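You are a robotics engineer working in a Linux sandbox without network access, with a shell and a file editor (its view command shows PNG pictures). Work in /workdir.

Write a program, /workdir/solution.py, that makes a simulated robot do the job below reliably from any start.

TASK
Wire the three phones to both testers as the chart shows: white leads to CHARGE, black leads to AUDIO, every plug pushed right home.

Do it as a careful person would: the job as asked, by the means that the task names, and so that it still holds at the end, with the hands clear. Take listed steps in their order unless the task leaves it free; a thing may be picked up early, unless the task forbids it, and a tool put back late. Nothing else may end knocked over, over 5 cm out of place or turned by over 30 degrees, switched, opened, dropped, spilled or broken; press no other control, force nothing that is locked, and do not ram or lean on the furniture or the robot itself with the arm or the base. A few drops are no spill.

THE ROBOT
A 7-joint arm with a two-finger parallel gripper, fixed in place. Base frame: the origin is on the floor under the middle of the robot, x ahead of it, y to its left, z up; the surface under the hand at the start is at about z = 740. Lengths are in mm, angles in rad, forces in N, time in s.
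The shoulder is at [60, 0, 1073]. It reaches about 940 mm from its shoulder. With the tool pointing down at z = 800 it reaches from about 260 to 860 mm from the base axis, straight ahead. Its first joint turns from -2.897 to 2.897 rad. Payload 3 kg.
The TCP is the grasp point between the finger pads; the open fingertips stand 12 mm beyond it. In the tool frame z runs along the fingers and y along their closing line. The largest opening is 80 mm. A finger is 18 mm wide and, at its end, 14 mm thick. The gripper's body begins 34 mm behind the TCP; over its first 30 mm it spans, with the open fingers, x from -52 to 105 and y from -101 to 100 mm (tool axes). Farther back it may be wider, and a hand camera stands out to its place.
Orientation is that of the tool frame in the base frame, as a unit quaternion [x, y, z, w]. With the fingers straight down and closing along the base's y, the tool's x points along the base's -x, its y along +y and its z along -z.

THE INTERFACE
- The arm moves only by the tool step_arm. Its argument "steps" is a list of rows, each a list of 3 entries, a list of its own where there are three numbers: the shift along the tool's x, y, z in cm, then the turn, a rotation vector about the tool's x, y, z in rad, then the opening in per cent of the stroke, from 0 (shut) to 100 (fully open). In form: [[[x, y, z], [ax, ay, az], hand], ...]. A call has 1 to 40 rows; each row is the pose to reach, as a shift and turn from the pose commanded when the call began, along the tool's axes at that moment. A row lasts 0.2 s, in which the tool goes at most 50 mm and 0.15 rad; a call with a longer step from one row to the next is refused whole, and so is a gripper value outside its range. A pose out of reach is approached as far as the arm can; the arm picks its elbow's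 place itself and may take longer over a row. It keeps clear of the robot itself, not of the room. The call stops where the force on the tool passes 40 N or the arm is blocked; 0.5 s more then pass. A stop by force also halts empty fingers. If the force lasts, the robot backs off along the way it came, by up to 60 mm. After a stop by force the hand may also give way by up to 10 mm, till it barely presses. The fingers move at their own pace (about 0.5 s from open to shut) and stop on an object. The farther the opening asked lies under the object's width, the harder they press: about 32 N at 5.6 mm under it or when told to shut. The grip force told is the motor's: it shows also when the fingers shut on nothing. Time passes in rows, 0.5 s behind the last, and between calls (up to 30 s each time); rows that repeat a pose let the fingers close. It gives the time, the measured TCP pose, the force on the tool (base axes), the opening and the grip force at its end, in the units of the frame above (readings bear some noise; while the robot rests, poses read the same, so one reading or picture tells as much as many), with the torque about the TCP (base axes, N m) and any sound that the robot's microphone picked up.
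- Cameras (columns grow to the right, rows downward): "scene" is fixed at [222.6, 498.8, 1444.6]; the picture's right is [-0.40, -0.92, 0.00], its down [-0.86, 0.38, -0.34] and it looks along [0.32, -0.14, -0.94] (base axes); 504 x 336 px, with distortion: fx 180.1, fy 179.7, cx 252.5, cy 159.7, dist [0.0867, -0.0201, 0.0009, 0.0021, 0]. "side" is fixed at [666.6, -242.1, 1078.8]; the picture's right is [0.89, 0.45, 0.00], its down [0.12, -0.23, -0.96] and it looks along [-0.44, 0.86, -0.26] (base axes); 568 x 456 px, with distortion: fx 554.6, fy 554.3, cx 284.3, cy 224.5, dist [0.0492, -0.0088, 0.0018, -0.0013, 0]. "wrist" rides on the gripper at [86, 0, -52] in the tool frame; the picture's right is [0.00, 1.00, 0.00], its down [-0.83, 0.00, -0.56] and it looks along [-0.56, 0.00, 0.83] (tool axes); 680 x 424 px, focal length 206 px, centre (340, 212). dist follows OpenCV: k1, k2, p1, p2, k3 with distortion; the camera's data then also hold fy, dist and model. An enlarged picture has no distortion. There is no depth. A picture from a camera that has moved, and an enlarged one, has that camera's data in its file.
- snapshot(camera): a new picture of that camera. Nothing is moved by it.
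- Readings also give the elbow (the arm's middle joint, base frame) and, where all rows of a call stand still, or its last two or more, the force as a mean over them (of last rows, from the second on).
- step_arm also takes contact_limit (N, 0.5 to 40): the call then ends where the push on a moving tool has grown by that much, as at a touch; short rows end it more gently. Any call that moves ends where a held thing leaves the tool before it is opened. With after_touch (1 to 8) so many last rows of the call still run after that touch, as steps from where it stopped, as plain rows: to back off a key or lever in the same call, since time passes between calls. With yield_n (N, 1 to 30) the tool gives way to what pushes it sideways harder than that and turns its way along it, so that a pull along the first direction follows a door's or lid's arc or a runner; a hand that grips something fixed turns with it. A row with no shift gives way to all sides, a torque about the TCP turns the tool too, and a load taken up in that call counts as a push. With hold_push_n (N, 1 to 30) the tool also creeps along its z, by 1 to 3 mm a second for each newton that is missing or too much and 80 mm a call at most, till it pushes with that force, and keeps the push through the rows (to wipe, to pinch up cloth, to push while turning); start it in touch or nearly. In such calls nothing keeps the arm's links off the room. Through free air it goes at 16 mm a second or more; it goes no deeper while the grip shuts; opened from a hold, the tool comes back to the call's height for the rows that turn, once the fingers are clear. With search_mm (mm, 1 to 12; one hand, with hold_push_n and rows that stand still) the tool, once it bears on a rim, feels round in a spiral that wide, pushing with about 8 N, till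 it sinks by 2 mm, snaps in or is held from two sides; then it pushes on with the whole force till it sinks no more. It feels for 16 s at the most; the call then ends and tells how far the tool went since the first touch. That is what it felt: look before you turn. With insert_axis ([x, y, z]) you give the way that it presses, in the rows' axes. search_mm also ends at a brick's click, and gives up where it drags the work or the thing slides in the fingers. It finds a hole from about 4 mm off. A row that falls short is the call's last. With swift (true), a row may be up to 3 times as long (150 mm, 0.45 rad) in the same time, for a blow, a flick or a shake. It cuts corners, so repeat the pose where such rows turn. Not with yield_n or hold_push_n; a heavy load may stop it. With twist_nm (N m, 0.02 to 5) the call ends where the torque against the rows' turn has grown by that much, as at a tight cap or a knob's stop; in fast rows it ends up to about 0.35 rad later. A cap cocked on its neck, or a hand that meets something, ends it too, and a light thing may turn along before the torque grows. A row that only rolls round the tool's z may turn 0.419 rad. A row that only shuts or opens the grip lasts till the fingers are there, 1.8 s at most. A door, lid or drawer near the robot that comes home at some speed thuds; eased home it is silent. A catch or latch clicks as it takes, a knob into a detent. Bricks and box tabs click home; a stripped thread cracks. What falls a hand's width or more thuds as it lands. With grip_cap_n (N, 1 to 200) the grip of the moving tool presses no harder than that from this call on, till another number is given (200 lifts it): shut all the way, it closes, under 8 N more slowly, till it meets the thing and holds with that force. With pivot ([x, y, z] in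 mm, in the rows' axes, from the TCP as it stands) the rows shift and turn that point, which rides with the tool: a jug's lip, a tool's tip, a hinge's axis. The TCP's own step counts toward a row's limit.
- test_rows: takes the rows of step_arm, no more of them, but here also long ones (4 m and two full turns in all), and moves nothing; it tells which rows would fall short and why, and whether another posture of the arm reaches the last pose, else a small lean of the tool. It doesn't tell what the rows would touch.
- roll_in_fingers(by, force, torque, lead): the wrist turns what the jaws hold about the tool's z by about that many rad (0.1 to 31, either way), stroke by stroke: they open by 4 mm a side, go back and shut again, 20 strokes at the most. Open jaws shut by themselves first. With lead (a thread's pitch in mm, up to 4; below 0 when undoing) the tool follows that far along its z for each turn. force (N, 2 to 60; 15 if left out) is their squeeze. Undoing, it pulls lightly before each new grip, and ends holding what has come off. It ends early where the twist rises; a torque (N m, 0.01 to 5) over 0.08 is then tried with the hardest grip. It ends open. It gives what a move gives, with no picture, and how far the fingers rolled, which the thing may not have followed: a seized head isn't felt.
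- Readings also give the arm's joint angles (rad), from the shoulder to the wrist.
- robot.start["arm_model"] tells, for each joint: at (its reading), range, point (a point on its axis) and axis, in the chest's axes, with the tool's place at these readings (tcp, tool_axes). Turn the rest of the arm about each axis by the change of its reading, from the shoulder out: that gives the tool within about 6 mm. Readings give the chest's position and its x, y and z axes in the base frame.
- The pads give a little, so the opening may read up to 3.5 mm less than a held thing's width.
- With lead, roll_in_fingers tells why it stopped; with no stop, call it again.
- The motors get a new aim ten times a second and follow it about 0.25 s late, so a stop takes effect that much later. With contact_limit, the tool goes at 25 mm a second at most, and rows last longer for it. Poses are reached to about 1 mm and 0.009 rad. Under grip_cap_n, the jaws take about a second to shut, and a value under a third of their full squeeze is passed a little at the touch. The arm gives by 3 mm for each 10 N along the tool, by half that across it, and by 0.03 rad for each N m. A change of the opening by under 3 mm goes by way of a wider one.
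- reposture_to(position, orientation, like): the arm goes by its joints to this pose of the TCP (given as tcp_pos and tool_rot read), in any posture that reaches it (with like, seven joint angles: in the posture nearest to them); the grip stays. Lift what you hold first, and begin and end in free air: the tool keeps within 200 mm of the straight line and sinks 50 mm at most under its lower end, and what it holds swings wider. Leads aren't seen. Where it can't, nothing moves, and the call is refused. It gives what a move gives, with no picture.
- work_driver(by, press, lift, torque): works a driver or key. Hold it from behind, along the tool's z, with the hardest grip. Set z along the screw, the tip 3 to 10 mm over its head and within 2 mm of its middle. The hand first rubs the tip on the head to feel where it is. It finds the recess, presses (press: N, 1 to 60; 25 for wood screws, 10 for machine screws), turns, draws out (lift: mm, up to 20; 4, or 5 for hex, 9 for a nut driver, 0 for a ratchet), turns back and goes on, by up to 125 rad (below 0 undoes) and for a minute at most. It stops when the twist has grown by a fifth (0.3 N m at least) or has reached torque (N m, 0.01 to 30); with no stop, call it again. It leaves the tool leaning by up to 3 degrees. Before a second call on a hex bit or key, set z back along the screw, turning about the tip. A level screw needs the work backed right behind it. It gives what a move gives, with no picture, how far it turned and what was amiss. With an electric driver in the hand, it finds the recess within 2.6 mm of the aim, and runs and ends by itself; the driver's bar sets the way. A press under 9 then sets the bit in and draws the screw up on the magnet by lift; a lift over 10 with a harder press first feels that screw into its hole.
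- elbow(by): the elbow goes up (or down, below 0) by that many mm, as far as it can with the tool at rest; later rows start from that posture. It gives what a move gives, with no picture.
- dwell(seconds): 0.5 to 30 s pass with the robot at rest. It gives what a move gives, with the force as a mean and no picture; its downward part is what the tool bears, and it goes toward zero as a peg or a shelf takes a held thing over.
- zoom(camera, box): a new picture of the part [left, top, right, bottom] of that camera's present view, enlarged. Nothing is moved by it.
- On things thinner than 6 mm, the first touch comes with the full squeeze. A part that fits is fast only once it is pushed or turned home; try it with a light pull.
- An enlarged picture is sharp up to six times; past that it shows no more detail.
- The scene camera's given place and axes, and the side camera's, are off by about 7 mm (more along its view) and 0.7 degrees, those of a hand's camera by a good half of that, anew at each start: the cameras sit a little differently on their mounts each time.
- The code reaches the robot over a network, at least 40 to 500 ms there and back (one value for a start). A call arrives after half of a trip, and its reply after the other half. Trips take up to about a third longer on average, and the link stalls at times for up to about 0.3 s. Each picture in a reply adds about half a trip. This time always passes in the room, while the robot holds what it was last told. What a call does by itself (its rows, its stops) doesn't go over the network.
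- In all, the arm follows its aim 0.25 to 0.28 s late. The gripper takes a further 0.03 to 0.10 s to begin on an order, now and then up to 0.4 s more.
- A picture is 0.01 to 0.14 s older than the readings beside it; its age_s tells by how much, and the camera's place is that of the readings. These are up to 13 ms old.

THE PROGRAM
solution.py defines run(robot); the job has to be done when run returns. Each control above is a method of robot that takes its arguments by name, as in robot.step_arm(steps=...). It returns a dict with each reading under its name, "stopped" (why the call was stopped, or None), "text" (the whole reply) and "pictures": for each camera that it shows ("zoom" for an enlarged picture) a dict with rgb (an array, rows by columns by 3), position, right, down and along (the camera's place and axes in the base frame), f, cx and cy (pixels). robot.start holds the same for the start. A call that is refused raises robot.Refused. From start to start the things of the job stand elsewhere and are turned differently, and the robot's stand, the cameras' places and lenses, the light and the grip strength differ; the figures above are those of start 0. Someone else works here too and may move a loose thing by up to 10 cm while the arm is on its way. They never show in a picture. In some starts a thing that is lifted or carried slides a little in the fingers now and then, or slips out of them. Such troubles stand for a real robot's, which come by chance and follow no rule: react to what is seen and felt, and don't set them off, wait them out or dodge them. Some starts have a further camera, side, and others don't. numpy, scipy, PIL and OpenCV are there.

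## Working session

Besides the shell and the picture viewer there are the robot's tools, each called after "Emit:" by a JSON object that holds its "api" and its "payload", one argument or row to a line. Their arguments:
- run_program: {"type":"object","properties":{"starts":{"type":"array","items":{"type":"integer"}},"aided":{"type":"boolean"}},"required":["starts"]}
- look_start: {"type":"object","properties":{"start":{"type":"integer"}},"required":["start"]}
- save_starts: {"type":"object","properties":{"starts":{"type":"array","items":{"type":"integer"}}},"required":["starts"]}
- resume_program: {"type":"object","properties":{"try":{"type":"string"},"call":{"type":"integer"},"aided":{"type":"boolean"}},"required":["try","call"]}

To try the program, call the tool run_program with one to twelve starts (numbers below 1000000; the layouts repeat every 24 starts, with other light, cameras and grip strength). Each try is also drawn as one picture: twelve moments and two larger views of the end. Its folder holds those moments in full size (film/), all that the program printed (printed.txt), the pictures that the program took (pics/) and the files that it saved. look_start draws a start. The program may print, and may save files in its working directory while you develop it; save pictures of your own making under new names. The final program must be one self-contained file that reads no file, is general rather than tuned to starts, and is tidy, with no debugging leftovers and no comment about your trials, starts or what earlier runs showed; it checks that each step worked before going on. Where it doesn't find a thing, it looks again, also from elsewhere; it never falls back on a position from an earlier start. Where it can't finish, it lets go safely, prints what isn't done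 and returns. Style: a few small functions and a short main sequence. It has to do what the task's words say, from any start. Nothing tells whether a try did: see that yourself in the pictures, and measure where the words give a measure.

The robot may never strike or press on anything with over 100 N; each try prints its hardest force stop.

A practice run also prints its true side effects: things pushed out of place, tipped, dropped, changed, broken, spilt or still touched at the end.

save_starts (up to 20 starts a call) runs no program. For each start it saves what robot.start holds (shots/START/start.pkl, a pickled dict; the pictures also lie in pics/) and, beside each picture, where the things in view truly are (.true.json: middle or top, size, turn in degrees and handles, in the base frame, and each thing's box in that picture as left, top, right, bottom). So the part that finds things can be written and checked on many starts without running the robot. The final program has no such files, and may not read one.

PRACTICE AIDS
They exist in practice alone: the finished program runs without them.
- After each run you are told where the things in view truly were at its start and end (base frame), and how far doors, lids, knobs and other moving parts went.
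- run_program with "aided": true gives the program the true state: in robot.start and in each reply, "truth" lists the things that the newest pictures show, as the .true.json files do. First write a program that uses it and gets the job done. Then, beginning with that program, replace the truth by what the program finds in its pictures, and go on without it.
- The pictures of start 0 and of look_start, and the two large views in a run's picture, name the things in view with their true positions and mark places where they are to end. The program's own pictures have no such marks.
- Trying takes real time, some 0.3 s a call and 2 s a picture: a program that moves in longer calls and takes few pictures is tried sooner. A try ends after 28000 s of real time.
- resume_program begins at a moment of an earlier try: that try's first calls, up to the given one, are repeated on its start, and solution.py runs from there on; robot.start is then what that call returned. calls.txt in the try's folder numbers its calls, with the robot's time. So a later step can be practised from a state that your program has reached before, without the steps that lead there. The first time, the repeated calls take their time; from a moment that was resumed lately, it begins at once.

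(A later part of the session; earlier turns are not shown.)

```bash
cd /workdir; cat src/50_work.py src/60_main.py
```

```text
# ---------------------------------------------------------------- handling

# A way to take hold: the hand's pose, the width between the fingers, the way in from the side, the
# range of the opening once they are shut, the lead's heading between them, how the plug lies then,
# how far its nose dips, and whether it can go in so.
Hold = namedtuple("Hold", "pos rot width entry gaps along plug dip square")
Fit = namedtuple("Fit", "gap skew")


def hold_as_it_is(hand, kind, front):
    """The hold on a plug that is in the fingers and points at the rig."""
    return Hold(*hand.aim, 0, np.zeros(3), None, 0.0, Plug(kind, front[:2], 0.0, front[2]), 0.0, True)


def grip_pose(point, heading, lean=0.0, level=0.0):
    """The pose that has the fingers' ends at a level, on either side of a point."""
    rot = tool_axes(heading, lean)
    return lifted(point, level + 3.5 + 7 * abs(lean)) - (FINGERTIP - 3.5) * rot[:, 2], rot


def socket_lean(hand, socket):
    """The least lean with which the hand reaches a socket."""
    return next((lean for lean in (0, 0.1, 0.2) if hand.reaches(*grip_pose((-GRIP_BACK, socket[1]), 0, lean, 32))), 0.3)


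def exact_plug(views, seen, eye):
    """The exact pose and kind of a plug that was seen from `eye`."""
    tops = [TopView(seen.front - 100, seen.front + 100, 0.5).add(view) for view in views]
    between, fits = (views[0].eye + views[1].eye) / 2, []
    for kind in (k for k, build in BUILDS.items() if build.colour == BUILDS[seen.kind].colour):
        fit = fit_plug(tops, replace(seen, kind=kind), 1.6, span(6, 1.5), span(0.18, 0.06), range(0, 36, 5), eye=eye)
        fits.append(fit_plug(tops, fit, 0.9, span(1.5, 0.5), span(0.06, 0.03), span(3, 1.5), between))
    best = max(fits, key=lambda fit: fit.score)
    fine = fit_plug(tops, best, 0.4, span(0.6, 0.3), span(0.03, 0.015), span(1.4, 0.7), between)
    clearest = max(fit_plug([top], best, 0.9, [0], [0]).score for top in tops)
    return replace(fine, score=(best.score + clearest) / 2)


def look_closer(hand, top, seen, plugs):
    """The plug as a close look shows it, and a map round it, with the others' metal tips drawn in."""
    views = look_down(hand, lifted(seen.behind(45), seen.z), 200, 2.2, (50, -50), 0.27)
    plug = exact_plug(views, seen, top.eye(seen.front))
    near = stereo(views, plug.behind(45), plug.z)
    for other in plugs:
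        if other is not seen and other.score > 0.5:
            near.draw("taken", [other.front, other.behind(2 - BUILDS[other.kind].tip)], 4, 1)
    return plug, near


def grip_spots(near, plug):
    """[(cost, point, heading, thickness)] on a plug and its cable; all else goes on the map as "other"."""
    build = BUILDS[plug.kind]
    cable, headings = cable_of(near, plug, 120)
    count = (np.minimum.accumulate(ndimage.maximum_filter1d(near.at(build.colour, cable), 3)) > 0.3).sum()
    near.maps["other"] = near.maps["taken"].copy()
    near.draw("other", [plug.behind(-4), plug.behind(build.length)], build.width + 4, 0)
    near.draw("other", [plug.behind(-build.tip), plug.root, *cable[:count]], 8, 0)
    left = towards(headings + np.pi / 2)
    mingled = np.max([near.at(build.colour, cable + side * left) for side in (-6.5, -5, -3.5, 3.5, 5, 6.5)], axis=0) > 0.4
    doubt = 6 * (np.cumsum(mingled | (near.at(build.colour, cable) < 0.5)) - 2).clip(0)
    doubt = doubt + 15 * (abs(wrap(headings - plug.heading)) - 0.6).clip(0)
    return [(0, plug.grip, plug.heading, build.width), (20, plug.behind(4), plug.heading, build.width),
            *((18 + k / 2 + doubt[k], cable[k], headings[k], CABLE_WIDTH) for k in range(1, count - 1, 2))]


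def ways_in(near, point, heading):
    """[(cost, offset)] of places near a hold where the shut fingers come down, and the plug up, clear of cables."""
    offsets = grid(span(52, 4), span(52, 4), [0])
    fingers = patch(point + offsets[:, :2], heading, span(12, 2), span(FINGER_THICKNESS + 4, 2))
    nose = patch(point + offsets[:, :2], heading, np.arange(14, 29, 2), span(8, 2))
    costs = (near.at("air", fingers).sum(1) + 0.4 * near.at("air", nose).sum(1)).clip(0, 30)
    costs += 0.2 * near.at("other", fingers).sum(1).clip(0, 25) + 0.4 * np.linalg.norm(offsets, axis=1)
    return [(costs[k], offsets[k]) for k in costs.argsort()]


def holds(hand, near, plug, socket, seated):
    """(cost, hold) for each way to take hold that the hand has room for. Shutting turns a thing square."""
    for cost, point, along, thickness in grip_spots(near, plug):
        thin, square = thickness == CABLE_WIDTH, cost == 0 and plug.z < 12 and plug.kind == socket[0]
        level = max(plug.rise - 1, 0 if thin else 1)
        for skew, square in itertools.product(span(1.05 if thin else 0.6, 0.15), {square, False}):
            heading = along + skew if square else wrap(2 * (along + skew)) / 2
            width = thickness / np.cos(skew) + 18 * np.tan(abs(skew))
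            least = socket_lean(hand, socket) if square else 0
            poses = (grip_pose(point, heading, lean, level) for lean in (0, 0.1, 0.2, 0.3) if lean >= least)
            pose = next((pose for pose in poses if hand.can(*pose, seated)), None)
            if pose and point[0] > BENCH_FRONT:
                front = point + turn(Z, skew)[:2, :2] @ (plug.front - point)
                held = Plug(plug.kind, front, wrap(plug.heading + skew), BUILDS[plug.kind].height / 2 + plug.rise)
                on_boot = np.linalg.norm(point - plug.root) < 11
                gaps = (0.8, 4.6 if on_boot else 2.85) if thin else (4.6, (thickness if square else width) + 1.5)
                crowd = (clutter(near, point, heading, width, "taken" if thin else "other")
                         + near.at("other", patch(point, heading, span(10, 1), span(width / 2 + 1.5, 1))).sum())
                yield (cost + 14 * (cost == 0 and not square) + 12 * abs(skew) + min(0.7 * crowd, 40 + 0.1 * crowd),
                       Hold(*pose, width, None, gaps, along + skew, held, 0.055 * plug.rise, square))


def best_hold(hand, near, plug, socket, seated, misses):
    """The best way to take hold, if any: of the plug so that it can go in, else of it or its cable, to move it."""
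    least, best = np.inf, None
    for cost, hold in sorted(holds(hand, near, plug, socket, seated), key=lambda option: option[0]):
        cost += 12 * sum(np.linalg.norm(hold.pos - miss.pos) < 18 and np.allclose(hold.rot, miss.rot, atol=0.7)
                         and miss.square == hold.square for miss in misses)
        if cost < least:
            effort, entry = next((way for way in ways_in(near, hold.pos[:2], bearing_of(-hold.rot[:, 0]))
                                  if hand.can(hold.pos + way[1] + HOVER * Z, hold.rot, seated)), (np.inf, None))
            if cost + effort < least:
                least, best = cost + effort, hold._replace(entry=entry)
    return best


def lower(hand, pos, past=0.0):
    """Come down gently to a point, or a little past it; how far above it the hand ends."""
    heights = [h for h in (8, 5, 3, 1.8, 0.8, 0, -0.6, -1.2) if -past <= h < hand.aim[0][2] - pos[2]]
    hand.go(*(pos + h * Z for h in heights), step=4.5, contact_limit=3)
    return hand.pos[2] - pos[2]


def shut(hand):
    """Shut the fingers softly, and then grip firmly unless something is wedged under them."""
    clear = hand.go(opening=0, rest=5, grip_cap_n=SOFT_GRIP) and hand.force[2] < 7
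    return clear and hand.go(opening=max(hand.gap - 1.5, 3.2), grip_cap_n=FULL_GRIP) and hand.go(opening=0, rest=2)


def make_room(hand):
    """Press lightly on what lies under a finger, and slide it away by opening the hand."""
    pos, rot = hand.aim
    wide = min(hand.gap + 32, 80)
    ends = pos + grid([-9, 9], np.array([-1, 1]) * (wide / 2 + FINGER_THICKNESS + 4), [-20, 10]) @ rot.T
    if not hand.hits(ends):
        hand.go(rest=1, hold_push_n=3)
        hand.go(opening=wide, rest=2, hold_push_n=3)
        hand.aim = hand.pos, rot
        hand.go(pos + 5 * Z, rest=1)


def pinch(hand, hold):
    """Take the hold, and give it as it turned out. The fingers come in shut, so no other cable gets between them."""
    over = hold.pos + HOVER * Z
    hand.move((lifted(over + hold.entry, 90), hold.rot), lifted(over + hold.entry, 65), opening=0)
    hand.move(over + hold.entry, over + hold.entry, over, step=8, contact_limit=8)
    for attempt, wider in enumerate((0, 7, 1, 1)):
        if attempt >= 2:
            make_room(hand)
        hand.move(over, opening=hold.width + 2 * GRIP_PLAY + wider, rest=2)
        hand.settle(1.0)
        if lower(hand, hold.pos, 1.2 * (hold.gaps[0] < 1)) < 3.5:
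            break
    else:
        raise Trouble("the fingers came down on something")
    hand.go(hand.aim[0] + 0.3 * Z * hand.force[2].clip(0, 6))
    if not (shut(hand) and hold.gaps[0] < hand.gap < hold.gaps[1]):
        raise Trouble(f"the fingers shut to {hand.gap} mm")
    flat = -2.05 < hand.gap - BUILDS[hold.plug.kind].width < 0.1 and hand.force[2] < 3.5
    return hold._replace(square=hold.square and flat)


def let_go(hand, height=100):
    """Open a little and draw the fingers up and back; if a cable pulls, open wide and move off it."""
    if hand.opening == 0:
        hand.go(opening=hand.gap + 4.3, rest=2)
    hand.go(hand.aim[0] + 16 * Z - 5 * X, step=8)
    for aside in (0, 15, -15):
        hand.go(opening=70 if aside else 35, grip_cap_n=FULL_GRIP)
        if aside:
            slack = lifted(hand.aim[0], min(hand.aim[0][2], 55))
            hand.go(slack + aside * hand.aim[1][:, 1] - 5 * X, step=10, contact_limit=10)
        if hand.aim[0][2] >= height or hand.go(lifted(hand.aim[0], height), step=10, contact_limit=6):
            return


def carry(hand, hold, pos, rot):
    """Draw the held lead out the way the fingers came in, and take it to a pose, nose up so that it does not kink."""
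    hand.go(hand.aim[0] + HOVER * Z, step=5)
    out, start_rot = hand.aim[0] + hold.entry, hand.aim[1]
    high, above = lifted(out, CARRY_HEIGHT), lifted(pos, CARRY_HEIGHT)
    left = lifted(towards(hold.along + np.pi / 2), 0) @ start_rot
    nose_up = turn(left, np.hypot(*start_rot[:2, 2]) - 0.4)
    way = [(p, r @ nose_up if hand.can(p, r @ nose_up) else r)
           for p, r in ((high, start_rot), (high + min(-45 - high[0], 0) * X, start_rot), (above, rot))]
    if not hand.go(out, *way, (pos, rot), step=20, contact_limit=8):
        if hand.gap > 0.8:
            if hand.aim[0][2] > 55 and np.linalg.norm((hand.aim[0] - out)[:2]) > 8:
                hand.go(way[1], (high, start_rot), step=20, contact_limit=12)
            lower(hand, lifted(hand.aim[0], out[2] - 5))
        raise Trouble("the lead is caught, or has slipped out")


def set_aside(hand, top, hold, seated):
    """Bring the held lead to where its plug can be gripped squarely, and put it down; tip over one on its edge."""
    (pos, rot), plug = hand.aim, hold.plug
    width, pivot = BUILDS[plug.kind].width, plug.behind(190)
    floor, places = FINGERTIP + 5 + 7 * np.hypot(*rot[:2, 2]), []
    trailing = ramp(np.linalg.norm(pos[:2] - plug.grip), 20, 60)
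    top.draw("taken", [plug.front, plug.root], width + 3, 0)
    for grip in grid(np.arange(-255, -59, 15), plug.grip[1] + span(150, 15), [0])[:, :2]:
        shift, ahead = np.linalg.norm(grip - plug.grip), bearing_of(grip - pivot)
        spin = turn(Z, np.clip(wrap(ahead - plug.heading), *np.array([-2.2, 2.2]) - bearing_of(-rot[:, 0])))
        end = lifted(grip + (spin @ (pos - lifted(plug.grip, 0)))[:2], floor)
        if shift > 25 and abs(grip[1]) < 320 and end[0] > BENCH_FRONT and hand.can(end, spin @ rot, seated):
            square = hand.can(*grip_pose(grip + [12, 0], ahead, 0.1), seated)
            swept = top.at("taken", patch(np.linspace(plug.grip, grip, int(shift)), plug.heading, span(12, 1), [0])).sum()
            crowd = (clutter(top, grip, ahead, width + 10) + clutter(top, grip, ahead, width - 20)
                     + clutter(top, end[:2], ahead, 0) / 2 + trailing * swept)
            places.append((shift + abs(np.linalg.norm(grip - pivot) - 176) + 25 * abs(ahead) + 300 * (not square)
                           + min(crowd, 200), end, spin @ rot))
    if not places:
        raise Trouble("there is no room for the plug")
    _, end, end_rot = min(places, key=lambda place: place[0])
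    rolls = np.random.permutation([-0.85, 0.85]) if BUILDS[plug.kind].colour == "white" and 4.6 < hand.gap < 9 else []
    tipped = [pose for pose in ((lifted(end, 66), end_rot @ turn(X, roll)) for roll in rolls) if hand.can(*pose, seated)]
    carry(hand, hold, tipped[0][0] if tipped else end + 8 * Z, end_rot)
    if tipped:
        hand.go(tipped[0], rest=2, contact_limit=8)
    else:
        lower(hand, end)


def push(hand, distance, force=16.0):
    """Push toward the rig until something stops the hand firmly, and ease off."""
    hand.go(hand.aim[0] + distance * X, step=1.5, contact_limit=max(force + min(hand.force[0], 0), 3))
    hand.go(hand.aim[0] + 0.2 * min(hand.force[0] + 3, 0) * X)


def insert(hand, socket, front):
    """Push the held plug in; `front` is its body's front in the tool frame. True if it snapped home."""
    def error():
        return hand.pos + hand.rot @ front - mouth(socket)

    def astray():
        return error()[0] > 6 or np.linalg.norm(error()[1:]) > 9 or abs(hand.gap - gap) > 1.5

    tip, gap = BUILDS[socket[0]].tip, hand.gap
    hand.heard.discard("snap")
    hand.go(hand.aim[0] + (6 - error()[0]) * X, step=2, contact_limit=5)
    if error()[0] > 1.5 - tip:
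        push(hand, 9 - min(error()[0], 0))
    for force in (16, 20, 24) if socket[0] == "jack" else (16,):
        if "snap" in hand.heard or astray():
            break
        hand.go(hand.aim[0] - 1 * X)
        hand.go(rest=3, hold_push_n=10, search_mm=force / 4, insert_axis=(X @ hand.aim[1]).tolist())
        hand.aim = hand.pos, hand.aim[1]
        if not astray():
            push(hand, 9 - min(error()[0], 0), force)
    jammed = -0.5 * tip < error()[0] < 0.5 and abs(error()[1]) < 2 and abs(error()[2]) < 6
    if jammed and "snap" not in hand.heard and not astray():
        hand.go(opening=gap + 3.5, rest=2)
        hand.go(hand.aim[0] - error()[2] * Z, rest=2)
        if shut(hand) and not astray():
            push(hand, 9 - min(error()[0], 0), 20)
    return "snap" in hand.heard


def plug_in(hand, top, hold, socket, seated):
    """Carry the held plug to its socket and push it home, if need be at another slant; else put it down."""
    plug, build, gap = hold.plug, BUILDS[hold.plug.kind], hand.gap
    middle = (lifted(plug.behind(build.length / 2), plug.z) - hand.pos) @ hand.rot * [1, 0, 1]
    most = 0.45 - np.hypot(*hold.rot[:2, 2])
    likely = min(hold.dip, most)
    for attempt, dip in enumerate((likely, likely + 0.2 if likely + 0.15 < most else likely - 0.2)):
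        rot = turn(Y, -dip) @ turn(Z, -plug.heading) @ hold.rot
        front = middle + build.length / 2 * X @ rot
        ready = mouth(socket) - (build.tip + 6) * X - rot @ front
        if attempt == 0:
            carry(hand, hold, ready + [-25, 0, 18], rot)
        if hand.go((ready - 8 * X, rot), ready - 8 * X, ready, step=8, contact_limit=6):
            hand.go(rest=2)
            hand.settle()
        if abs(hand.gap - gap) > 2.5:
            raise Trouble("the plug slipped out")
        if insert(hand, socket, front):
            return
        hand.move(hand.aim[0] + (ready[0] - 8 - hand.aim[0][0]) * X, step=4)
    set_aside(hand, top, hold_as_it_is(hand, plug.kind, hand.aim[0] + rot @ front), seated)
    raise Trouble("the plug did not go in")


def fit_in_view(view, socket):
    """How far the plug in a socket stands out from home and how far it is askew, or None if there is no plug."""
    def strip(skew, shift, xs, ys):
        return top.at(build.colour, patch((0, socket[1] + shift), skew, xs, ys)).reshape(len(ys), -1)

    def contrast(pose):
        return sum(strip(*pose, xs, [0.8 - half, half - 0.8]).sum() - strip(*pose, xs, [-0.8 - half, half + 0.8]).sum()
                   for xs, half in ((np.arange(-build.length, -9), build.width / 2), (-build.length - np.arange(4, 10), 2.3)))

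    build = BUILDS[socket[0]]
    top = TopView((-100, socket[1] - 50), (0, socket[1] + 50), 0.25, SOCKET_HEIGHT).add(view)
    skew, shift = max(itertools.product(span(0.3, 0.02), span(1.5, 0.5)), key=lambda pose: contrast(pose) - 2 * abs(pose[0]))
    xs = np.arange(-build.length - 22, -12, 0.25)
    xs = xs[top.at("seen", np.c_[xs, 0 * xs + socket[1]]) == 1]
    widths = 0.25 * strip(skew, shift, xs, span(build.width / 2 + 1, 0.25)).sum(0)
    slope = (-build.length - view.eye[0]) / (view.eye[2] - SOCKET_HEIGHT)
    rear = 0.5 - build.length - (0 if socket[0] == "jack" else 0.35 * build.height * slope)
    gaps = np.arange(-1.5, build.tip + 1, 0.1)
    models = np.interp(xs + gaps[:, None] - rear, [-BOOT - 0.3, -BOOT + 0.3, -0.4, 0.4], [CABLE_WIDTH, 4.4, 5.4, build.width])
    scales = (np.median(widths / models, axis=1, keepdims=True)).clip(0.85, 1.05)
    gap = gaps[((scales * models - widths) ** 2).clip(0, build.width ** 2 / 4).sum(1).argmin()]
    body, boot = widths[xs > rear - gap], widths[abs(xs - rear + gap + 5) < 3]
    found = gap < build.tip and len(body) and np.median(body) > 0.7 * build.width and np.median(boot) > 2
    return Fit(gap, skew) if found else None


def fit_of(hand, socket):
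    """The fit of a socket's plug, or None; one that does not seem nearly home is viewed from the sides too."""
    fits = []
    for side in (0, 40, -40):
        fit = fit_in_view(look_down(hand, mouth(socket) - 30 * X, 200, 4.5, (side,))[0], socket)
        fits += [fit] if fit else []
        if fit and fit.gap < 2.5:
            break
    return min(fits, default=None)


def grip_boot(hand, socket, fit):
    """Grip the plug in a socket by its boot, and set it straight; True if the fingers have it."""
    lean = socket_lean(hand, socket)
    back = fit.gap + BUILDS[socket[0]].length + 11 + 8 * lean
    pos, rot = grip_pose((-back, socket[1]), 0, lean, SOCKET_HEIGHT - 4.5)
    aside = -back * fit.skew * Y
    hand.move((pos + aside + 60 * Z, rot), pos + aside + 12 * Z, opening=14, rest=2)
    hand.settle()
    if lower(hand, pos + aside) > 3 or not shut(hand) or hand.gap < 0.8:
        return False
    hand.go(hand.aim[0] - 1.2 * aside, hand.aim[0] - aside, step=2, contact_limit=12)
    return True


def push_again(hand, socket, fit):
    """Push home a plug that stands out of its socket; gives its fit then, or None if no plug is in it."""
    there = grip_boot(hand, socket, fit)
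    if there:
        push(hand, fit.gap + 9, 20)
    let_go(hand)
    return fit_of(hand, socket) if there or fit.gap < 2.5 else None


def draw_out(hand, top, socket):
    """Unplug a lead and lift it, which draws its other end out into the open; gives the hold on it."""
    spots = grid([-190], socket[1] + span(195, 15), [0])[:, :2]
    spots = spots[abs(spots[:, 1]) < 280]
    spot = spots[top.at("taken", patch(spots, 0, span(70, 2), span(44, 2))).sum(1).argmin()]
    if not grip_boot(hand, socket, Fit(0, 0)):
        raise Trouble("the plug in the socket could not be gripped")
    out, rot = hand.aim[0] - 35 * X, hand.aim[1]
    hand.move(out, step=3)
    clear = lifted(out - 20 * X, CARRY_HEIGHT)
    hand.go(clear, lifted(spot, CARRY_HEIGHT), lifted(spot, DRAW_HEIGHT), step=20, contact_limit=8)
    hand.move(clear, out, step=15, rest=2)
    return hold_as_it_is(hand, socket[0], mouth(socket) - 35 * X)


def filled(hand, sockets):
    """Those of the sockets that have a plug; one that is askew, or stands out more than the others, is pushed home."""
    fits = {socket: fit_of(hand, socket) for socket in SOCKETS if socket in sockets}
    usual = np.clip(np.median([0, 0] + [fit.gap for fit in fits.values() if fit]), -0.7, 0.4)
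    for socket, (gap, skew) in itertools.product(fits, ((0.85, 0.09), (1.2, 0.11), (1.4, 0.11))):
        if fits[socket] and (fits[socket].gap > usual + gap or abs(fits[socket].skew) > skew):
            fits[socket] = push_again(hand, socket, fits[socket])
    return {socket for socket, fit in fits.items() if fit and fit.gap < 2.5}


# ---------------------------------------------------------------- the job

class Job:
    """What is known so far: the filled sockets, which ends belong together, and what did not work."""

    def __init__(self, hand, links):
        self.hand, self.links = hand, links
        self.seated, self.tried = set(), set()
        self.leads, self.doubts, self.misses = [], [], []
        self.idle = self.stalled = 0  # steps since a plug was last taken, and since one last went in

    def check_sockets(self):
        """Look at every socket that has had a plug; True if all twelve are filled."""
        self.hand.heard.discard("pop")
        self.seated = filled(self.hand, self.tried)
        return len(self.seated) == len(SOCKETS) and "pop" not in self.hand.heard

    def look_over(self):
        """A map of the bench, the loose plugs on it, and any that seem too many."""
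        self.idle, self.stalled = self.idle + 1, self.stalled + 1
        if self.idle % 4 == 0:
            self.doubts = []
        top, plugs, spare = survey(self.hand, self.seated, self.doubts, (90, 0, -90)[self.idle % 3])
        if any(plug.score > 0.7 for plug in spare) or self.idle % 4 == 3 or "pop" in self.hand.heard:
            self.check_sockets()
            plugs, _, spare = loose_plugs(top, self.seated, self.doubts)
        return top, plugs, spare

    def take(self, top, seen, plugs, socket):
        """Look closely at a plug and take hold of it."""
        plug, near = look_closer(self.hand, top, seen, plugs)
        real = plug.score > 0.54 - 0.025 * self.idle
        if not real or plug.kind != seen.kind and plug.score > 0.88:
            self.doubts.append((seen, replace(plug, score=plug.score * real)))
            raise Trouble("the plug is not where it was")
        hold = best_hold(self.hand, near, plug, socket, self.seated, self.misses)
        if hold is None:
            self.doubts.append((seen, replace(seen, score=0.3)))
            raise Trouble("the plug cannot be reached")
        self.idle = 0
        self.misses.append(hold)
        return pinch(self.hand, hold)

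    def seat(self, top, hold, socket):
        """Put the held plug into its socket and let go; unless it snapped home, look what the socket has."""
        self.tried.add(socket)
        self.seated.discard(socket)
        try:
            plug_in(self.hand, top, hold, socket, self.seated)
        except Trouble:
            let_go(self.hand, 220)
            self.seated |= filled(self.hand, [socket])
            raise
        self.seated.add(socket)
        let_go(self.hand)

    def step(self):
        """Put one plug in, or bring one to where it can be gripped."""
        top, plugs, spare = self.look_over()
        begun = [a for link in self.links for a, b in (link, link[::-1]) if a in self.seated and b not in self.seated]
        if begun and self.stalled % 8 == 0:
            socket = begun[self.stalled // 8 % len(begun)]
            return self.seat(top, draw_out(self.hand, top, socket), socket)
        leads = pair_up(top, plugs, self.links, self.seated, self.leads)
        self.leads += leads
        seen, socket = (next_move(top, leads, self.links, self.seated, self.misses)
                        or odd_move(plugs + spare, self.links, self.seated))
        hold = self.take(top, seen, plugs, socket)
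        if hold.square:
            self.seat(top, hold, socket)
            self.leads = [tuple(socket if end is seen else end for end in lead) for lead in self.leads]
            self.misses.pop()
            self.stalled = 0
        else:
            set_aside(self.hand, top, hold, self.seated)
            let_go(self.hand)

    def wire(self):
        for _ in range(MAX_STEPS):
            try:
                if len(self.seated) == len(SOCKETS) and self.check_sockets():
                    return
                self.step()
            except (Trouble, self.hand.robot.Refused) as trouble:
                print("Trying again:", trouble)
                let_go(self.hand, 220)
        raise Trouble(f"these sockets are still empty: {[s for s in SOCKETS if s not in self.seated]}")


def run(robot):
    hand = Hand(robot)
    try:
        find_rig(hand)
        Job(hand, read_chart(hand, calibrate(hand))).wire()
        print("All twelve plugs are home.")
    except (Trouble, robot.Refused) as trouble:
        print("Not done:", trouble)
    hand.rise(200)
```

```bash
cd /workdir; cat src/30_leads.py src/40_plan.py
```

```text
# ---------------------------------------------------------------- plugs and cables

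@dataclass(eq=False)
class Plug:
    """A loose plug: its body's front, where it points, its middle's height, and how well it was seen."""
    kind: str
    front: np.ndarray
    heading: float
    z: float = 3.5
    score: float = 0.0

    def behind(self, distance):
        return self.front - distance * towards(self.heading)

    @property
    def grip(self):
        return self.behind(GRIP_BACK)

    @property
    def root(self):
        return self.behind(BUILDS[self.kind].length + BOOT)

    @property
    def rise(self):
        """How far it clearly lies above the bench. Its shadow makes a black plug seem higher than a white one."""
        build = BUILDS[self.kind]
        seen = self.z - build.height / 2 - (1.5 if build.colour == "black" else -0.5)
        return seen if seen > 1.6 else 0.0

    def overlaps(self, other):
        along, across = turn(Z, -self.heading)[:2, :2] @ (other.behind(11) - self.behind(11))
        return abs(along) < 18 and abs(across) < 0.8 * BUILDS[self.kind].width

    def moved(self, other):
        """How far this pose is from another's, in mm."""
        return np.linalg.norm(self.front - other.front) + 30 * abs(wrap(self.heading - other.heading))


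class TopView:
    """Maps of how white and how black things stand out from the bench, on a level plane."""

    def __init__(self, low, high, cell, z=3.5):
        self.low, self.cell, self.z = np.array(low, float), cell, z
        self.size = tuple(int(n) for n in (high - self.low) / cell)
        self.maps = {name: np.zeros(self.size[::-1], np.float32) for name in ("white", "black", "seen")}
        self.maps["eye"] = np.zeros((*self.size[::-1], 3), np.float32)

    def flatten(self, view):
        """The view laid on the plane, and where that shows the bench rather than the rig."""
        corners = np.float32([(0, 0), (1, 0), (1, 1), (0, 1)]) * 50
        seen = np.float32([*view.eye[:2] + 100 * view.axes[:2, 2] - self.low]) / self.cell + corners
        pixels = view.project(np.c_[self.low + seen * self.cell, [self.z] * 4])
        warp = cv2.getPerspectiveTransform(np.float32(pixels), np.float32(seen))
        shown = cv2.warpPerspective(np.ones(view.rgb.shape[:2], np.uint8), warp, self.size, flags=cv2.INTER_NEAREST)
        for low, high in RIG_BOXES + [[-1.5], [1.5]]:
            box = grid(*zip(low, high))
            box[:, 2] = box[:, 2].clip(0, view.eye[2] - 30)
            hidden = view.eye + (box - view.eye) * (view.eye[2] - self.z) / (view.eye[2] - box[:, 2:])
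            cv2.fillConvexPoly(shown, cv2.convexHull(np.int32((hidden[:, :2] - self.low) / self.cell)), 0)
        return cv2.warpPerspective(view.rgb, warp, self.size, borderMode=cv2.BORDER_REPLICATE), shown > 0

    def add(self, view, afresh=False):
        """Fill in what this view shows; what earlier ones showed stays, unless it is to be drawn afresh."""
        rgb, shown = self.flatten(view)
        skip = round(3 / self.cell)
        nearest = ndimage.distance_transform_edt(~shown[::skip, ::skip], return_distances=False, return_indices=True)
        mirrored = [np.clip(2 * n - i, 0, len(i.swapaxes(0, k)) - 1) for k, (n, i) in enumerate(zip(nearest, np.indices(nearest.shape[1:])))]
        ground = cv2.resize(cv2.medianBlur(rgb[::skip, ::skip][tuple(mirrored)], 21), self.size)
        new = shown & (afresh | (self.maps["seen"] == 0))
        r, _, b = ((rgb[new] + 4.0) / (ground[new] + 4.0)).T
        self.maps["white"][new] = ramp(b, 1.1, 1.6) * ramp(b / r, 1.1, 1.35)
        self.maps["black"][new] = ramp(r / np.sqrt(b / r), 0.6, 0.36) * ramp(b / r, 0.98, 1.2)
        self.maps["eye"][new | (self.maps["seen"] == 0)] = view.eye
        self.maps["seen"][new] = 1
        return self.derive()

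    def derive(self):
        """From the colour maps: where the bench is taken, and where a cable of each colour may run."""
        self.maps["taken"] = np.float32(np.maximum(self.maps["white"], self.maps["black"]) > 0.6)
        for colour, other, full in (("white", "black", 0.65), ("black", "white", 0.55)):
            cable = ramp(cv2.GaussianBlur(self.maps[colour], (0, 0), 1.3 / self.cell), 0, full)
            unknown = np.maximum(1 - self.maps["seen"], cv2.dilate(self.maps[other], None))
            self.maps[colour + " way"] = np.maximum(3 * cable, 2.3 * unknown)
        return self

    def at(self, name, points):
        """The values of a map at an array of points."""
        cells = ((points - self.low) / self.cell).astype(np.float32)
        rows = np.resize(cells, (cells.size // 2000 + 1, 1000, 2))
        return cv2.remap(self.maps[name], rows, None, cv2.INTER_LINEAR).ravel()[:cells.size // 2].reshape(cells.shape[:-1])

    def eye(self, point):
        """From where the map was seen at a point."""
        column, row = np.clip((point - self.low) / self.cell, 0, np.subtract(self.size, 1)).astype(int)
        return self.maps["eye"][row, column]

    def flat(self, points, eye):
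        """Where points in space show on the map."""
        rays = points - eye
        return eye[:2] + rays[..., :2] * (self.z - eye[2]) / rays[..., 2:]

    def draw(self, name, points, width, value):
        cells = np.int32((np.asarray(points) - self.low) / self.cell)
        cv2.polylines(self.maps[name], [cells], False, value, int(width / self.cell))


def stereo(views, middle, z):
    """From two views side by side: a map of what lies at height z, and of what hangs in the "air" over it."""
    tops = [TopView(middle - 120, middle + 120, 0.5, z).add(view) for view in views]
    left, right = (top.maps for top in tops)
    disc = cv2.getStructuringElement(cv2.MORPH_ELLIPSE, (5, 5))
    filled = [np.max([m["white"], m["black"], 1 - m["seen"]], axis=0) for m in (left, right)]
    lying = np.minimum(*(cv2.dilate(f, disc) for f in filled))
    hanging = [m["taken"] * (cv2.dilate(lying * m["seen"], disc) < 0.5) for m in (left, right)]
    near = tops[0]

    def layer(view, image, height):
        scale = (view.eye[2] - z) / (view.eye[2] - height)
        warp = np.c_[scale * np.eye(2), (1 - scale) * (view.eye[:2] - near.low) / near.cell]
        return cv2.warpAffine(image, warp, near.size, flags=cv2.WARP_INVERSE_MAP)

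    near.maps = {name: np.minimum(np.minimum(*filled), np.maximum(left[name], right[name])) for name in ("white", "black")}
    near.maps["seen"] = np.maximum(left["seen"], right["seen"])
    near.maps["air"] = np.max([np.minimum(*map(layer, views, images, [height] * 2))
                               for images in ((hanging[0], right["taken"]), (left["taken"], hanging[1]))
                               for height in np.arange(z + 8, max(z + 20, 44), 2)], axis=0)
    near.derive().maps["taken"] = np.float32(lying * np.maximum(left["taken"], right["taken"]) > 0.6)
    return near


def plug_scores(top, kind, middles, headings, margin):
    """How well a plug's upper face fits at each pose: filled `margin` inside it, empty that far outside."""
    build, eye = BUILDS[kind], top.eye(middles[0, :2])
    ahead, left = (np.c_[towards(headings + angle), 0 * headings] for angle in (0, np.pi / 2))
    face = 0 if kind == "jack" else 0.4 * build.height

    def mean(us, vs, up=face):
        u, v = (a.reshape(-1, 1, 1) for a in np.meshgrid(us, vs))
        return top.at(build.colour, top.flat(middles + up * Z + u * ahead + v * left, eye)).mean(0)

    def outside(us, vs):
        return np.minimum(mean(us, vs), mean(us, vs, face - 0.7 * build.height))

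    end, half, both = build.length / 2, build.width / 2, np.array([-1, 1])
    along, across = np.linspace(3 - end, end - 3, 6), (half - 1.5) * both
    body = mean(along, [margin - half, 0, half - margin])
    sides = (outside(along, [-half - margin]) + outside(along, [half + margin])) / 2
    nose = mean([end - margin], [*across, 0]) - outside([end + margin, end + 3.5], (half - 0.5) * both)
    tail = mean([margin - end], across) - outside([-end - margin, -end - 5], max(half - 1.5, 4.2) * both)
    stub = mean(-end - np.array([2, 6, 10, 14, 18]), [0], 0)
    beyond = mean(end + build.tip + np.array([2, 5, 8]), 1.5 * both)
    return np.sqrt(stub) * body * (0.45 * (body - sides) + 0.3 * nose + 0.25 * tail - 0.2 * beyond).clip(0)


def fit_plug(tops, plug, margin, shifts, turns, rises=(0,), eye=None):
    """The best pose on a grid of changes; rises go along the line of sight from `eye`."""
    half, middle = BUILDS[plug.kind].length / 2, lifted(plug.behind(BUILDS[plug.kind].length / 2), plug.z)
    sight = Z if eye is None else (eye - middle) / (eye[2] - plug.z)
    dx, dy, dh, dz = (a.ravel() for a in np.meshgrid(shifts, shifts, turns, rises))
    middles, headings = middle + np.c_[dx, dy, 0 * dz] + dz[:, None] * sight, plug.heading + dh
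    scores = np.mean([plug_scores(top, plug.kind, middles, headings, margin) for top in tops], axis=0)
    k = scores.argmax()
    front = middles[k, :2] + half * towards(headings[k])
    return Plug(plug.kind, front, wrap(headings[k]), middles[k, 2], scores[k])


def trace(top, colour, start, heading, length, beam=600):
    """Smooth ways along a cable: for each step their (points, headings, costs, parents)."""
    changes = np.array([0, 0.012, -0.012, 0.035, -0.035, 0.08, -0.08, 0.2, -0.2])
    offsets = grid([-1.5, 0, 1.5], [0], [-0.12, -0.06, 0, 0.06, 0.12])
    points = start + offsets[:, :1] * towards(heading + np.pi / 2)
    headings, costs, bends = heading + offsets[:, 2], np.zeros(15), np.zeros(15)
    steps = [(points, headings, costs, np.zeros(15, int))]
    for _ in range(int(length / TRACE_STEP)):
        parent, change = (a.ravel() for a in np.meshgrid(np.arange(len(points)), changes))
        jolt = change / (0.012 + 0.25 * abs(bends[parent]))
        bends = (bends[parent] + change).clip(-0.6, 0.6)
        points = points[parent] + TRACE_STEP * towards(headings[parent] + bends / 2)
        headings = headings[parent] + bends
        costs = costs[parent] + 3 - top.at(colour + " way", points) + np.log1p(jolt ** 2 / 4) + 2 * bends ** 2
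        keep = costs.argsort()
        keep = keep[costs[keep] < costs[keep[0]] + 45]
        cells = np.round(np.c_[points, headings / 0.04, bends / 0.04][keep]) @ [1e9, 1e6, 1e3, 1]
        keep = keep[np.sort(np.unique(cells, return_index=True)[1])]
        areas = np.round(np.c_[points / 6, headings / 0.4][keep]) @ [1e6, 1e3, 1]
        by_area = np.argsort(areas, kind="stable")
        rank = np.arange(len(keep)) - np.searchsorted(areas[by_area], areas[by_area])
        keep = keep[np.sort(by_area[rank < 20])[:beam]]
        points, headings, costs, bends = points[keep], headings[keep], costs[keep], bends[keep]
        steps.append((points, headings, costs, parent[keep]))
    return steps


def cable_of(top, plug, length):
    """Points along the first stretch of a plug's cable, and its headings there toward the plug."""
    way, index = [], 0
    for points, _, _, parents in trace(top, BUILDS[plug.kind].colour, plug.root, plug.heading + np.pi, length, 100)[::-1]:
        way.insert(0, points[index])
        index = parents[index]
    return np.array(way), bearing_of(-np.gradient(way, axis=0).T)


def find_plugs(top, colour):
    """The plugs of a colour on the bench. Where a cable seems to run on from its nose, a plug is less likely."""
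    mass = cv2.GaussianBlur(top.maps[colour], (0, 0), 3.5 / top.cell)
    lumps = top.low + np.argwhere((mass == ndimage.maximum_filter(mass, 7)) & (mass > 0.5))[:, ::-1] * top.cell
    found = []
    for lump, (kind, build) in itertools.product(lumps[lumps[:, 0] > BENCH_FRONT - 15], BUILDS.items()):
        if build.colour == colour:
            plug = fit_plug([top], Plug(kind, lump + [build.length / 2, 0], 0.0), 1.8, span(6, 2), span(np.pi, 0.15))
            found.append(fit_plug([top], plug, 1.4, span(3, 0.75), span(0.12, 0.04)))
    plugs = []
    for plug in sorted(found, key=lambda p: -p.score):
        if plug.score > 0.33 and not any(p.overlaps(plug) for p in plugs):
            ring = plug.front + np.array([5, 7, 9, 11])[:, None, None] * towards(plug.heading + span(1.4, 0.1))
            runs_on = np.maximum(top.at(colour, ring), 1 - top.at("seen", ring)).max(1).min()
            plugs.append(replace(plug, score=plug.score * (1 - runs_on / 4)))
    return plugs


def join_costs(top, plug, ends):
    """For each end (its root and heading on the map), how poorly a cable leads there from the plug."""
    steps = trace(top, BUILDS[plug.kind].colour, plug.root, plug.heading + np.pi, CABLE_LENGTH + 70)
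    return [min((costs + (np.linalg.norm(points - root, axis=1) - 3).clip(0) / 2 + 5 * abs(wrap(headings - heading))).min()
                + ((n * TRACE_STEP - CABLE_LENGTH) / 25) ** 2
                for n, (points, headings, costs, _) in enumerate(steps) if n * TRACE_STEP > CABLE_LENGTH - 90)
            for root, heading in ends]


def patch(points, heading, us, vs):
    """For each point a grid round it, `us` along the heading and `vs` across."""
    u, v = (a.reshape(-1, 1) for a in np.meshgrid(us, vs))
    return np.asarray(points)[..., None, :] + u * towards(heading) + v * towards(heading + np.pi / 2)


def clutter(top, point, heading, width, name="taken"):
    """The area of things (mm²) where the fingers come down beside something that wide."""
    across = width / 2 + np.arange(2.5, GRIP_PLAY + FINGER_THICKNESS + 1)
    return top.at(name, patch(point, heading, span(10, 1), np.r_[across, -across])).sum()


# ---------------------------------------------------------------- which plug goes where

def camera_pose(eye, lean):
    rot = tool_axes(0, lean)
    return np.array(eye, float) - rot @ CAMERA_PLACE, rot


def look_down(hand, point, height, zoom, sides=(0,), upright=0.0):
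    """Pictures of a point from as nearly above it as the arm can get, `sides` to its left."""
    for slope in (0, 0.15, 0.3, 0.45, 0.7, 1.1):
        lean = min(np.arctan(slope) - upright, 0.3)
        poses = [camera_pose(point + [-slope * height, side, height], lean) for side in sides]
        if all(hand.can(*pose) for pose in poses):
            break
    views = []
    for pose in poses:
        hand.travel(*pose, opening=0)
        views.append(hand.look(point, zoom))
    return views


def loose_plugs(top, seated, doubts):
    """The likeliest plugs for the empty sockets, the colours that fall short, and the plugs too many."""
    found = [next((checked for seen, checked in doubts if seen.kind == plug.kind and seen.moved(plug) < 8), plug)
             for colour in ("white", "black") for plug in find_plugs(top, colour)]
    plugs, short, spare = [], set(), []
    for kind, build in BUILDS.items():
        due = sum(s[0] == kind and s not in seated for s in SOCKETS)
        likely = sorted((p for p in found if p.kind == kind and p.score > 0.27), key=lambda p: -p.score)
        plugs += likely[:due + min(due, 2)]
        short |= {build.colour} if sum(p.score > 0.58 for p in likely) < due else set()
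        spare += [p for p in likely[due:] if p.score > 0.55]
    return plugs, short, spare


def survey(hand, seated, doubts, y):
    """A map of the bench seen from above `y`, and beside the testers too if plugs are missing."""
    top = TopView((-400, -372), (150, 430), 1.0)
    hand.travel(*camera_pose((-200, y, 305), -0.27), opening=0)
    for box in ((60, 140, 350, 321), (330, 140, 620, 321), (215, 0, 465, 156), (0, 0, 250, 156), (430, 0, 680, 156)):
        top.add(hand.look(box=box))
    plugs, short, spare = loose_plugs(top, seated, doubts)
    for side in (1, -1) if "white" in short else (-1, 1):
        if short:
            hand.travel(*camera_pose((-200, side * 270, 280), 0.2), opening=0)
            top.add(hand.look(np.array([30, side * 340, 0]), 5), afresh=True)
            plugs, short, spare = loose_plugs(top, seated, doubts)
    return top, plugs, spare


def pairings(ends, most):
    """All ways to make up to so many pairs of the ends."""
    if len(ends) < 2 or most == 0:
        yield []
        return
    yield from pairings(ends[1:], most)
    for k in range(1, len(ends)):
        yield from ([(ends[0], ends[k])] + rest for rest in pairings(ends[1:k] + ends[k + 1:], most - 1))


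def kind_of(end):
    return end.kind if isinstance(end, Plug) else end[0]


def memory_cost(pair, known):
    """How far the two ends are from having been one lead at the last look."""
    def change(now, before):
        if isinstance(now, Plug) and isinstance(before, Plug) and now.kind == before.kind:
            return min(now.moved(before) / 4, 16)
        return 0 if now == before else 20
    return min((change(pair[0], a) + change(pair[1], b) for lead in known for a, b in (lead, lead[::-1])), default=20)


def fold_cost(a, b):
    """How unlike two plugs lie to those of a folded lead: side by side, the same way round."""
    if not isinstance(b, Plug):
        return 10
    apart, ahead = b.front - a.front, unit(towards(a.heading) + towards(b.heading))
    return min((abs(np.linalg.norm(apart) - 42) + abs(apart @ ahead)) / 5 + 10 * abs(wrap(a.heading - b.heading)), 16)


def pair_up(top, plugs, links, seated, known):
    """The leads, each a loose plug and its other end: a loose plug, or the socket that it is in."""
    def on_map(end):
        if isinstance(end, Plug):
            return end.root, end.heading
        root = mouth(end) - (BUILDS[end[0]].length + BOOT) * X
        return top.flat(root, top.eye(root[:2])), 0.0

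    leads = []
    for kinds in ({"wide", "slim"}, {"jack"}):
        due = [link for link in links if kind_of(link[0]) in kinds and not seated.issuperset(link)]
        ends = [plug for plug in plugs if plug.kind in kinds] + [s for link in due for s in link if s in seated]
        costs = {}
        for k, a in enumerate(ends):
            mates = [b for b in ends[k + 1:] if {kind_of(a), kind_of(b)} == kinds]
            if mates and isinstance(a, Plug):
                for b, cost in zip(mates, join_costs(top, a, [on_map(b) for b in mates])):
                    doubt = sum(25 * max(0.75 - end.score, 0) for end in (a, b) if isinstance(end, Plug))
                    costs[a, b] = min(0.6 * cost, 22) + min(memory_cost((a, b), known), 20) + fold_cost(a, b) + doubt - 52
        leads += min(pairings(ends, len(due)), key=lambda pairs: sum(costs.get(pair, np.inf) for pair in pairs))
    return leads


def covers(way, plug, clear=40):
    """How much a cable along these points would hinder a grip on the plug."""
    return ramp(np.linalg.norm(way - plug.grip, axis=1).min(), clear, 0.45 * clear)


def plugged_way(first, second):
    """Roughly where a lead will lie between two sockets."""
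    t = np.linspace(0, 1, 50)[:, None]
    depth = 4 / 3 * np.sqrt(max(CABLE_LENGTH ** 2 - 1.3 * (first[1] - second[1]) ** 2, 0)) / 2
    loop = np.c_[-32 - 3 * depth * t * (1 - t), first[1] + (second[1] - first[1]) * t * t * (3 - 2 * t)]
    return np.r_[[(-12, first[1])], loop, [(-12, second[1])]]


def first_move(top, lead, link, misses):
    """(cost, plug, socket): the better way to begin a link with a lead that lies loose."""
    moves = []
    for (a, b), (first, second) in itertools.product((lead, lead[::-1]), (link, link[::-1])):
        if a.kind == first[0]:
            sweep = np.linspace((-70, first[1]), (a.behind(230) + b.behind(230)) / 2, 30)
            cost = (covers(sweep, b) + (abs(a.front[1] - first[1]) + abs(b.front[1] - second[1])) / 400
                    + 0.5 * ramp(clutter(top, a.grip, a.heading, BUILDS[a.kind].width + 4), 10, 40) + ramp(a.score, 0.6, 0.3)
                    + sum(0.3 for miss in misses if np.linalg.norm(miss.pos[:2] - a.grip) < 20))
            moves.append((cost, a, first))
    return min(moves, key=lambda move: move[0], default=(np.inf, None, None))


def odd_move(plugs, links, seated):
    """For want of a whole lead: the likeliest plug and a socket for its colour, of a begun link if there is one."""
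    sockets = [s for link in sorted(links, key=seated.isdisjoint) for s in link if s not in seated]
    moves = [(p, s) for p in plugs for s in sockets if BUILDS[p.kind].colour == BUILDS[s[0]].colour]
    if not moves:
        raise Trouble("no plug was found for the empty sockets")
    return max(moves, key=lambda move: move[0].score + 0.1 * (move[0].kind == move[1][0]))


def next_move(top, leads, links, seated, misses):
    """The plug to take next and its socket: a begun link first, else so that cables cover few loose plugs."""
    for plug, end in leads:
        if not isinstance(end, Plug):
            return plug, next(s for link in links if end in link for s in link if s != end)
    links = [link for link in links if not seated.intersection(link)]
    moves = {(lead, link): first_move(top, lead, link, misses) for lead in leads for link in links}
    moves = {key: move for key, move in moves.items() if move[1]}
    hinder = {(link, lead): sum(covers(plugged_way(*link), plug) for plug in lead) for lead in leads for link in links}
    lying = {lead: np.vstack([np.r_[np.linspace(p.behind(-12), p.root, 9), cable_of(top, p, 150)[0]] for p in lead])
             for lead in leads}
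    beside = {(other, lead): sum(covers(lying[other], plug, 26) for plug in lead) for lead in leads for other in leads}

    @functools.cache
    def best(leads, links):
        options = [(move[0] + sum(hinder[link, other] + beside[other, lead] for other in leads - {lead})
                    + best(leads - {lead}, links - {link})[0], move[1:])
                   for (lead, link), move in moves.items() if lead in leads and link in links]
        return min(options, key=lambda option: option[0], default=(0, None))

    return best(frozenset(leads), frozenset(links))[1]
```

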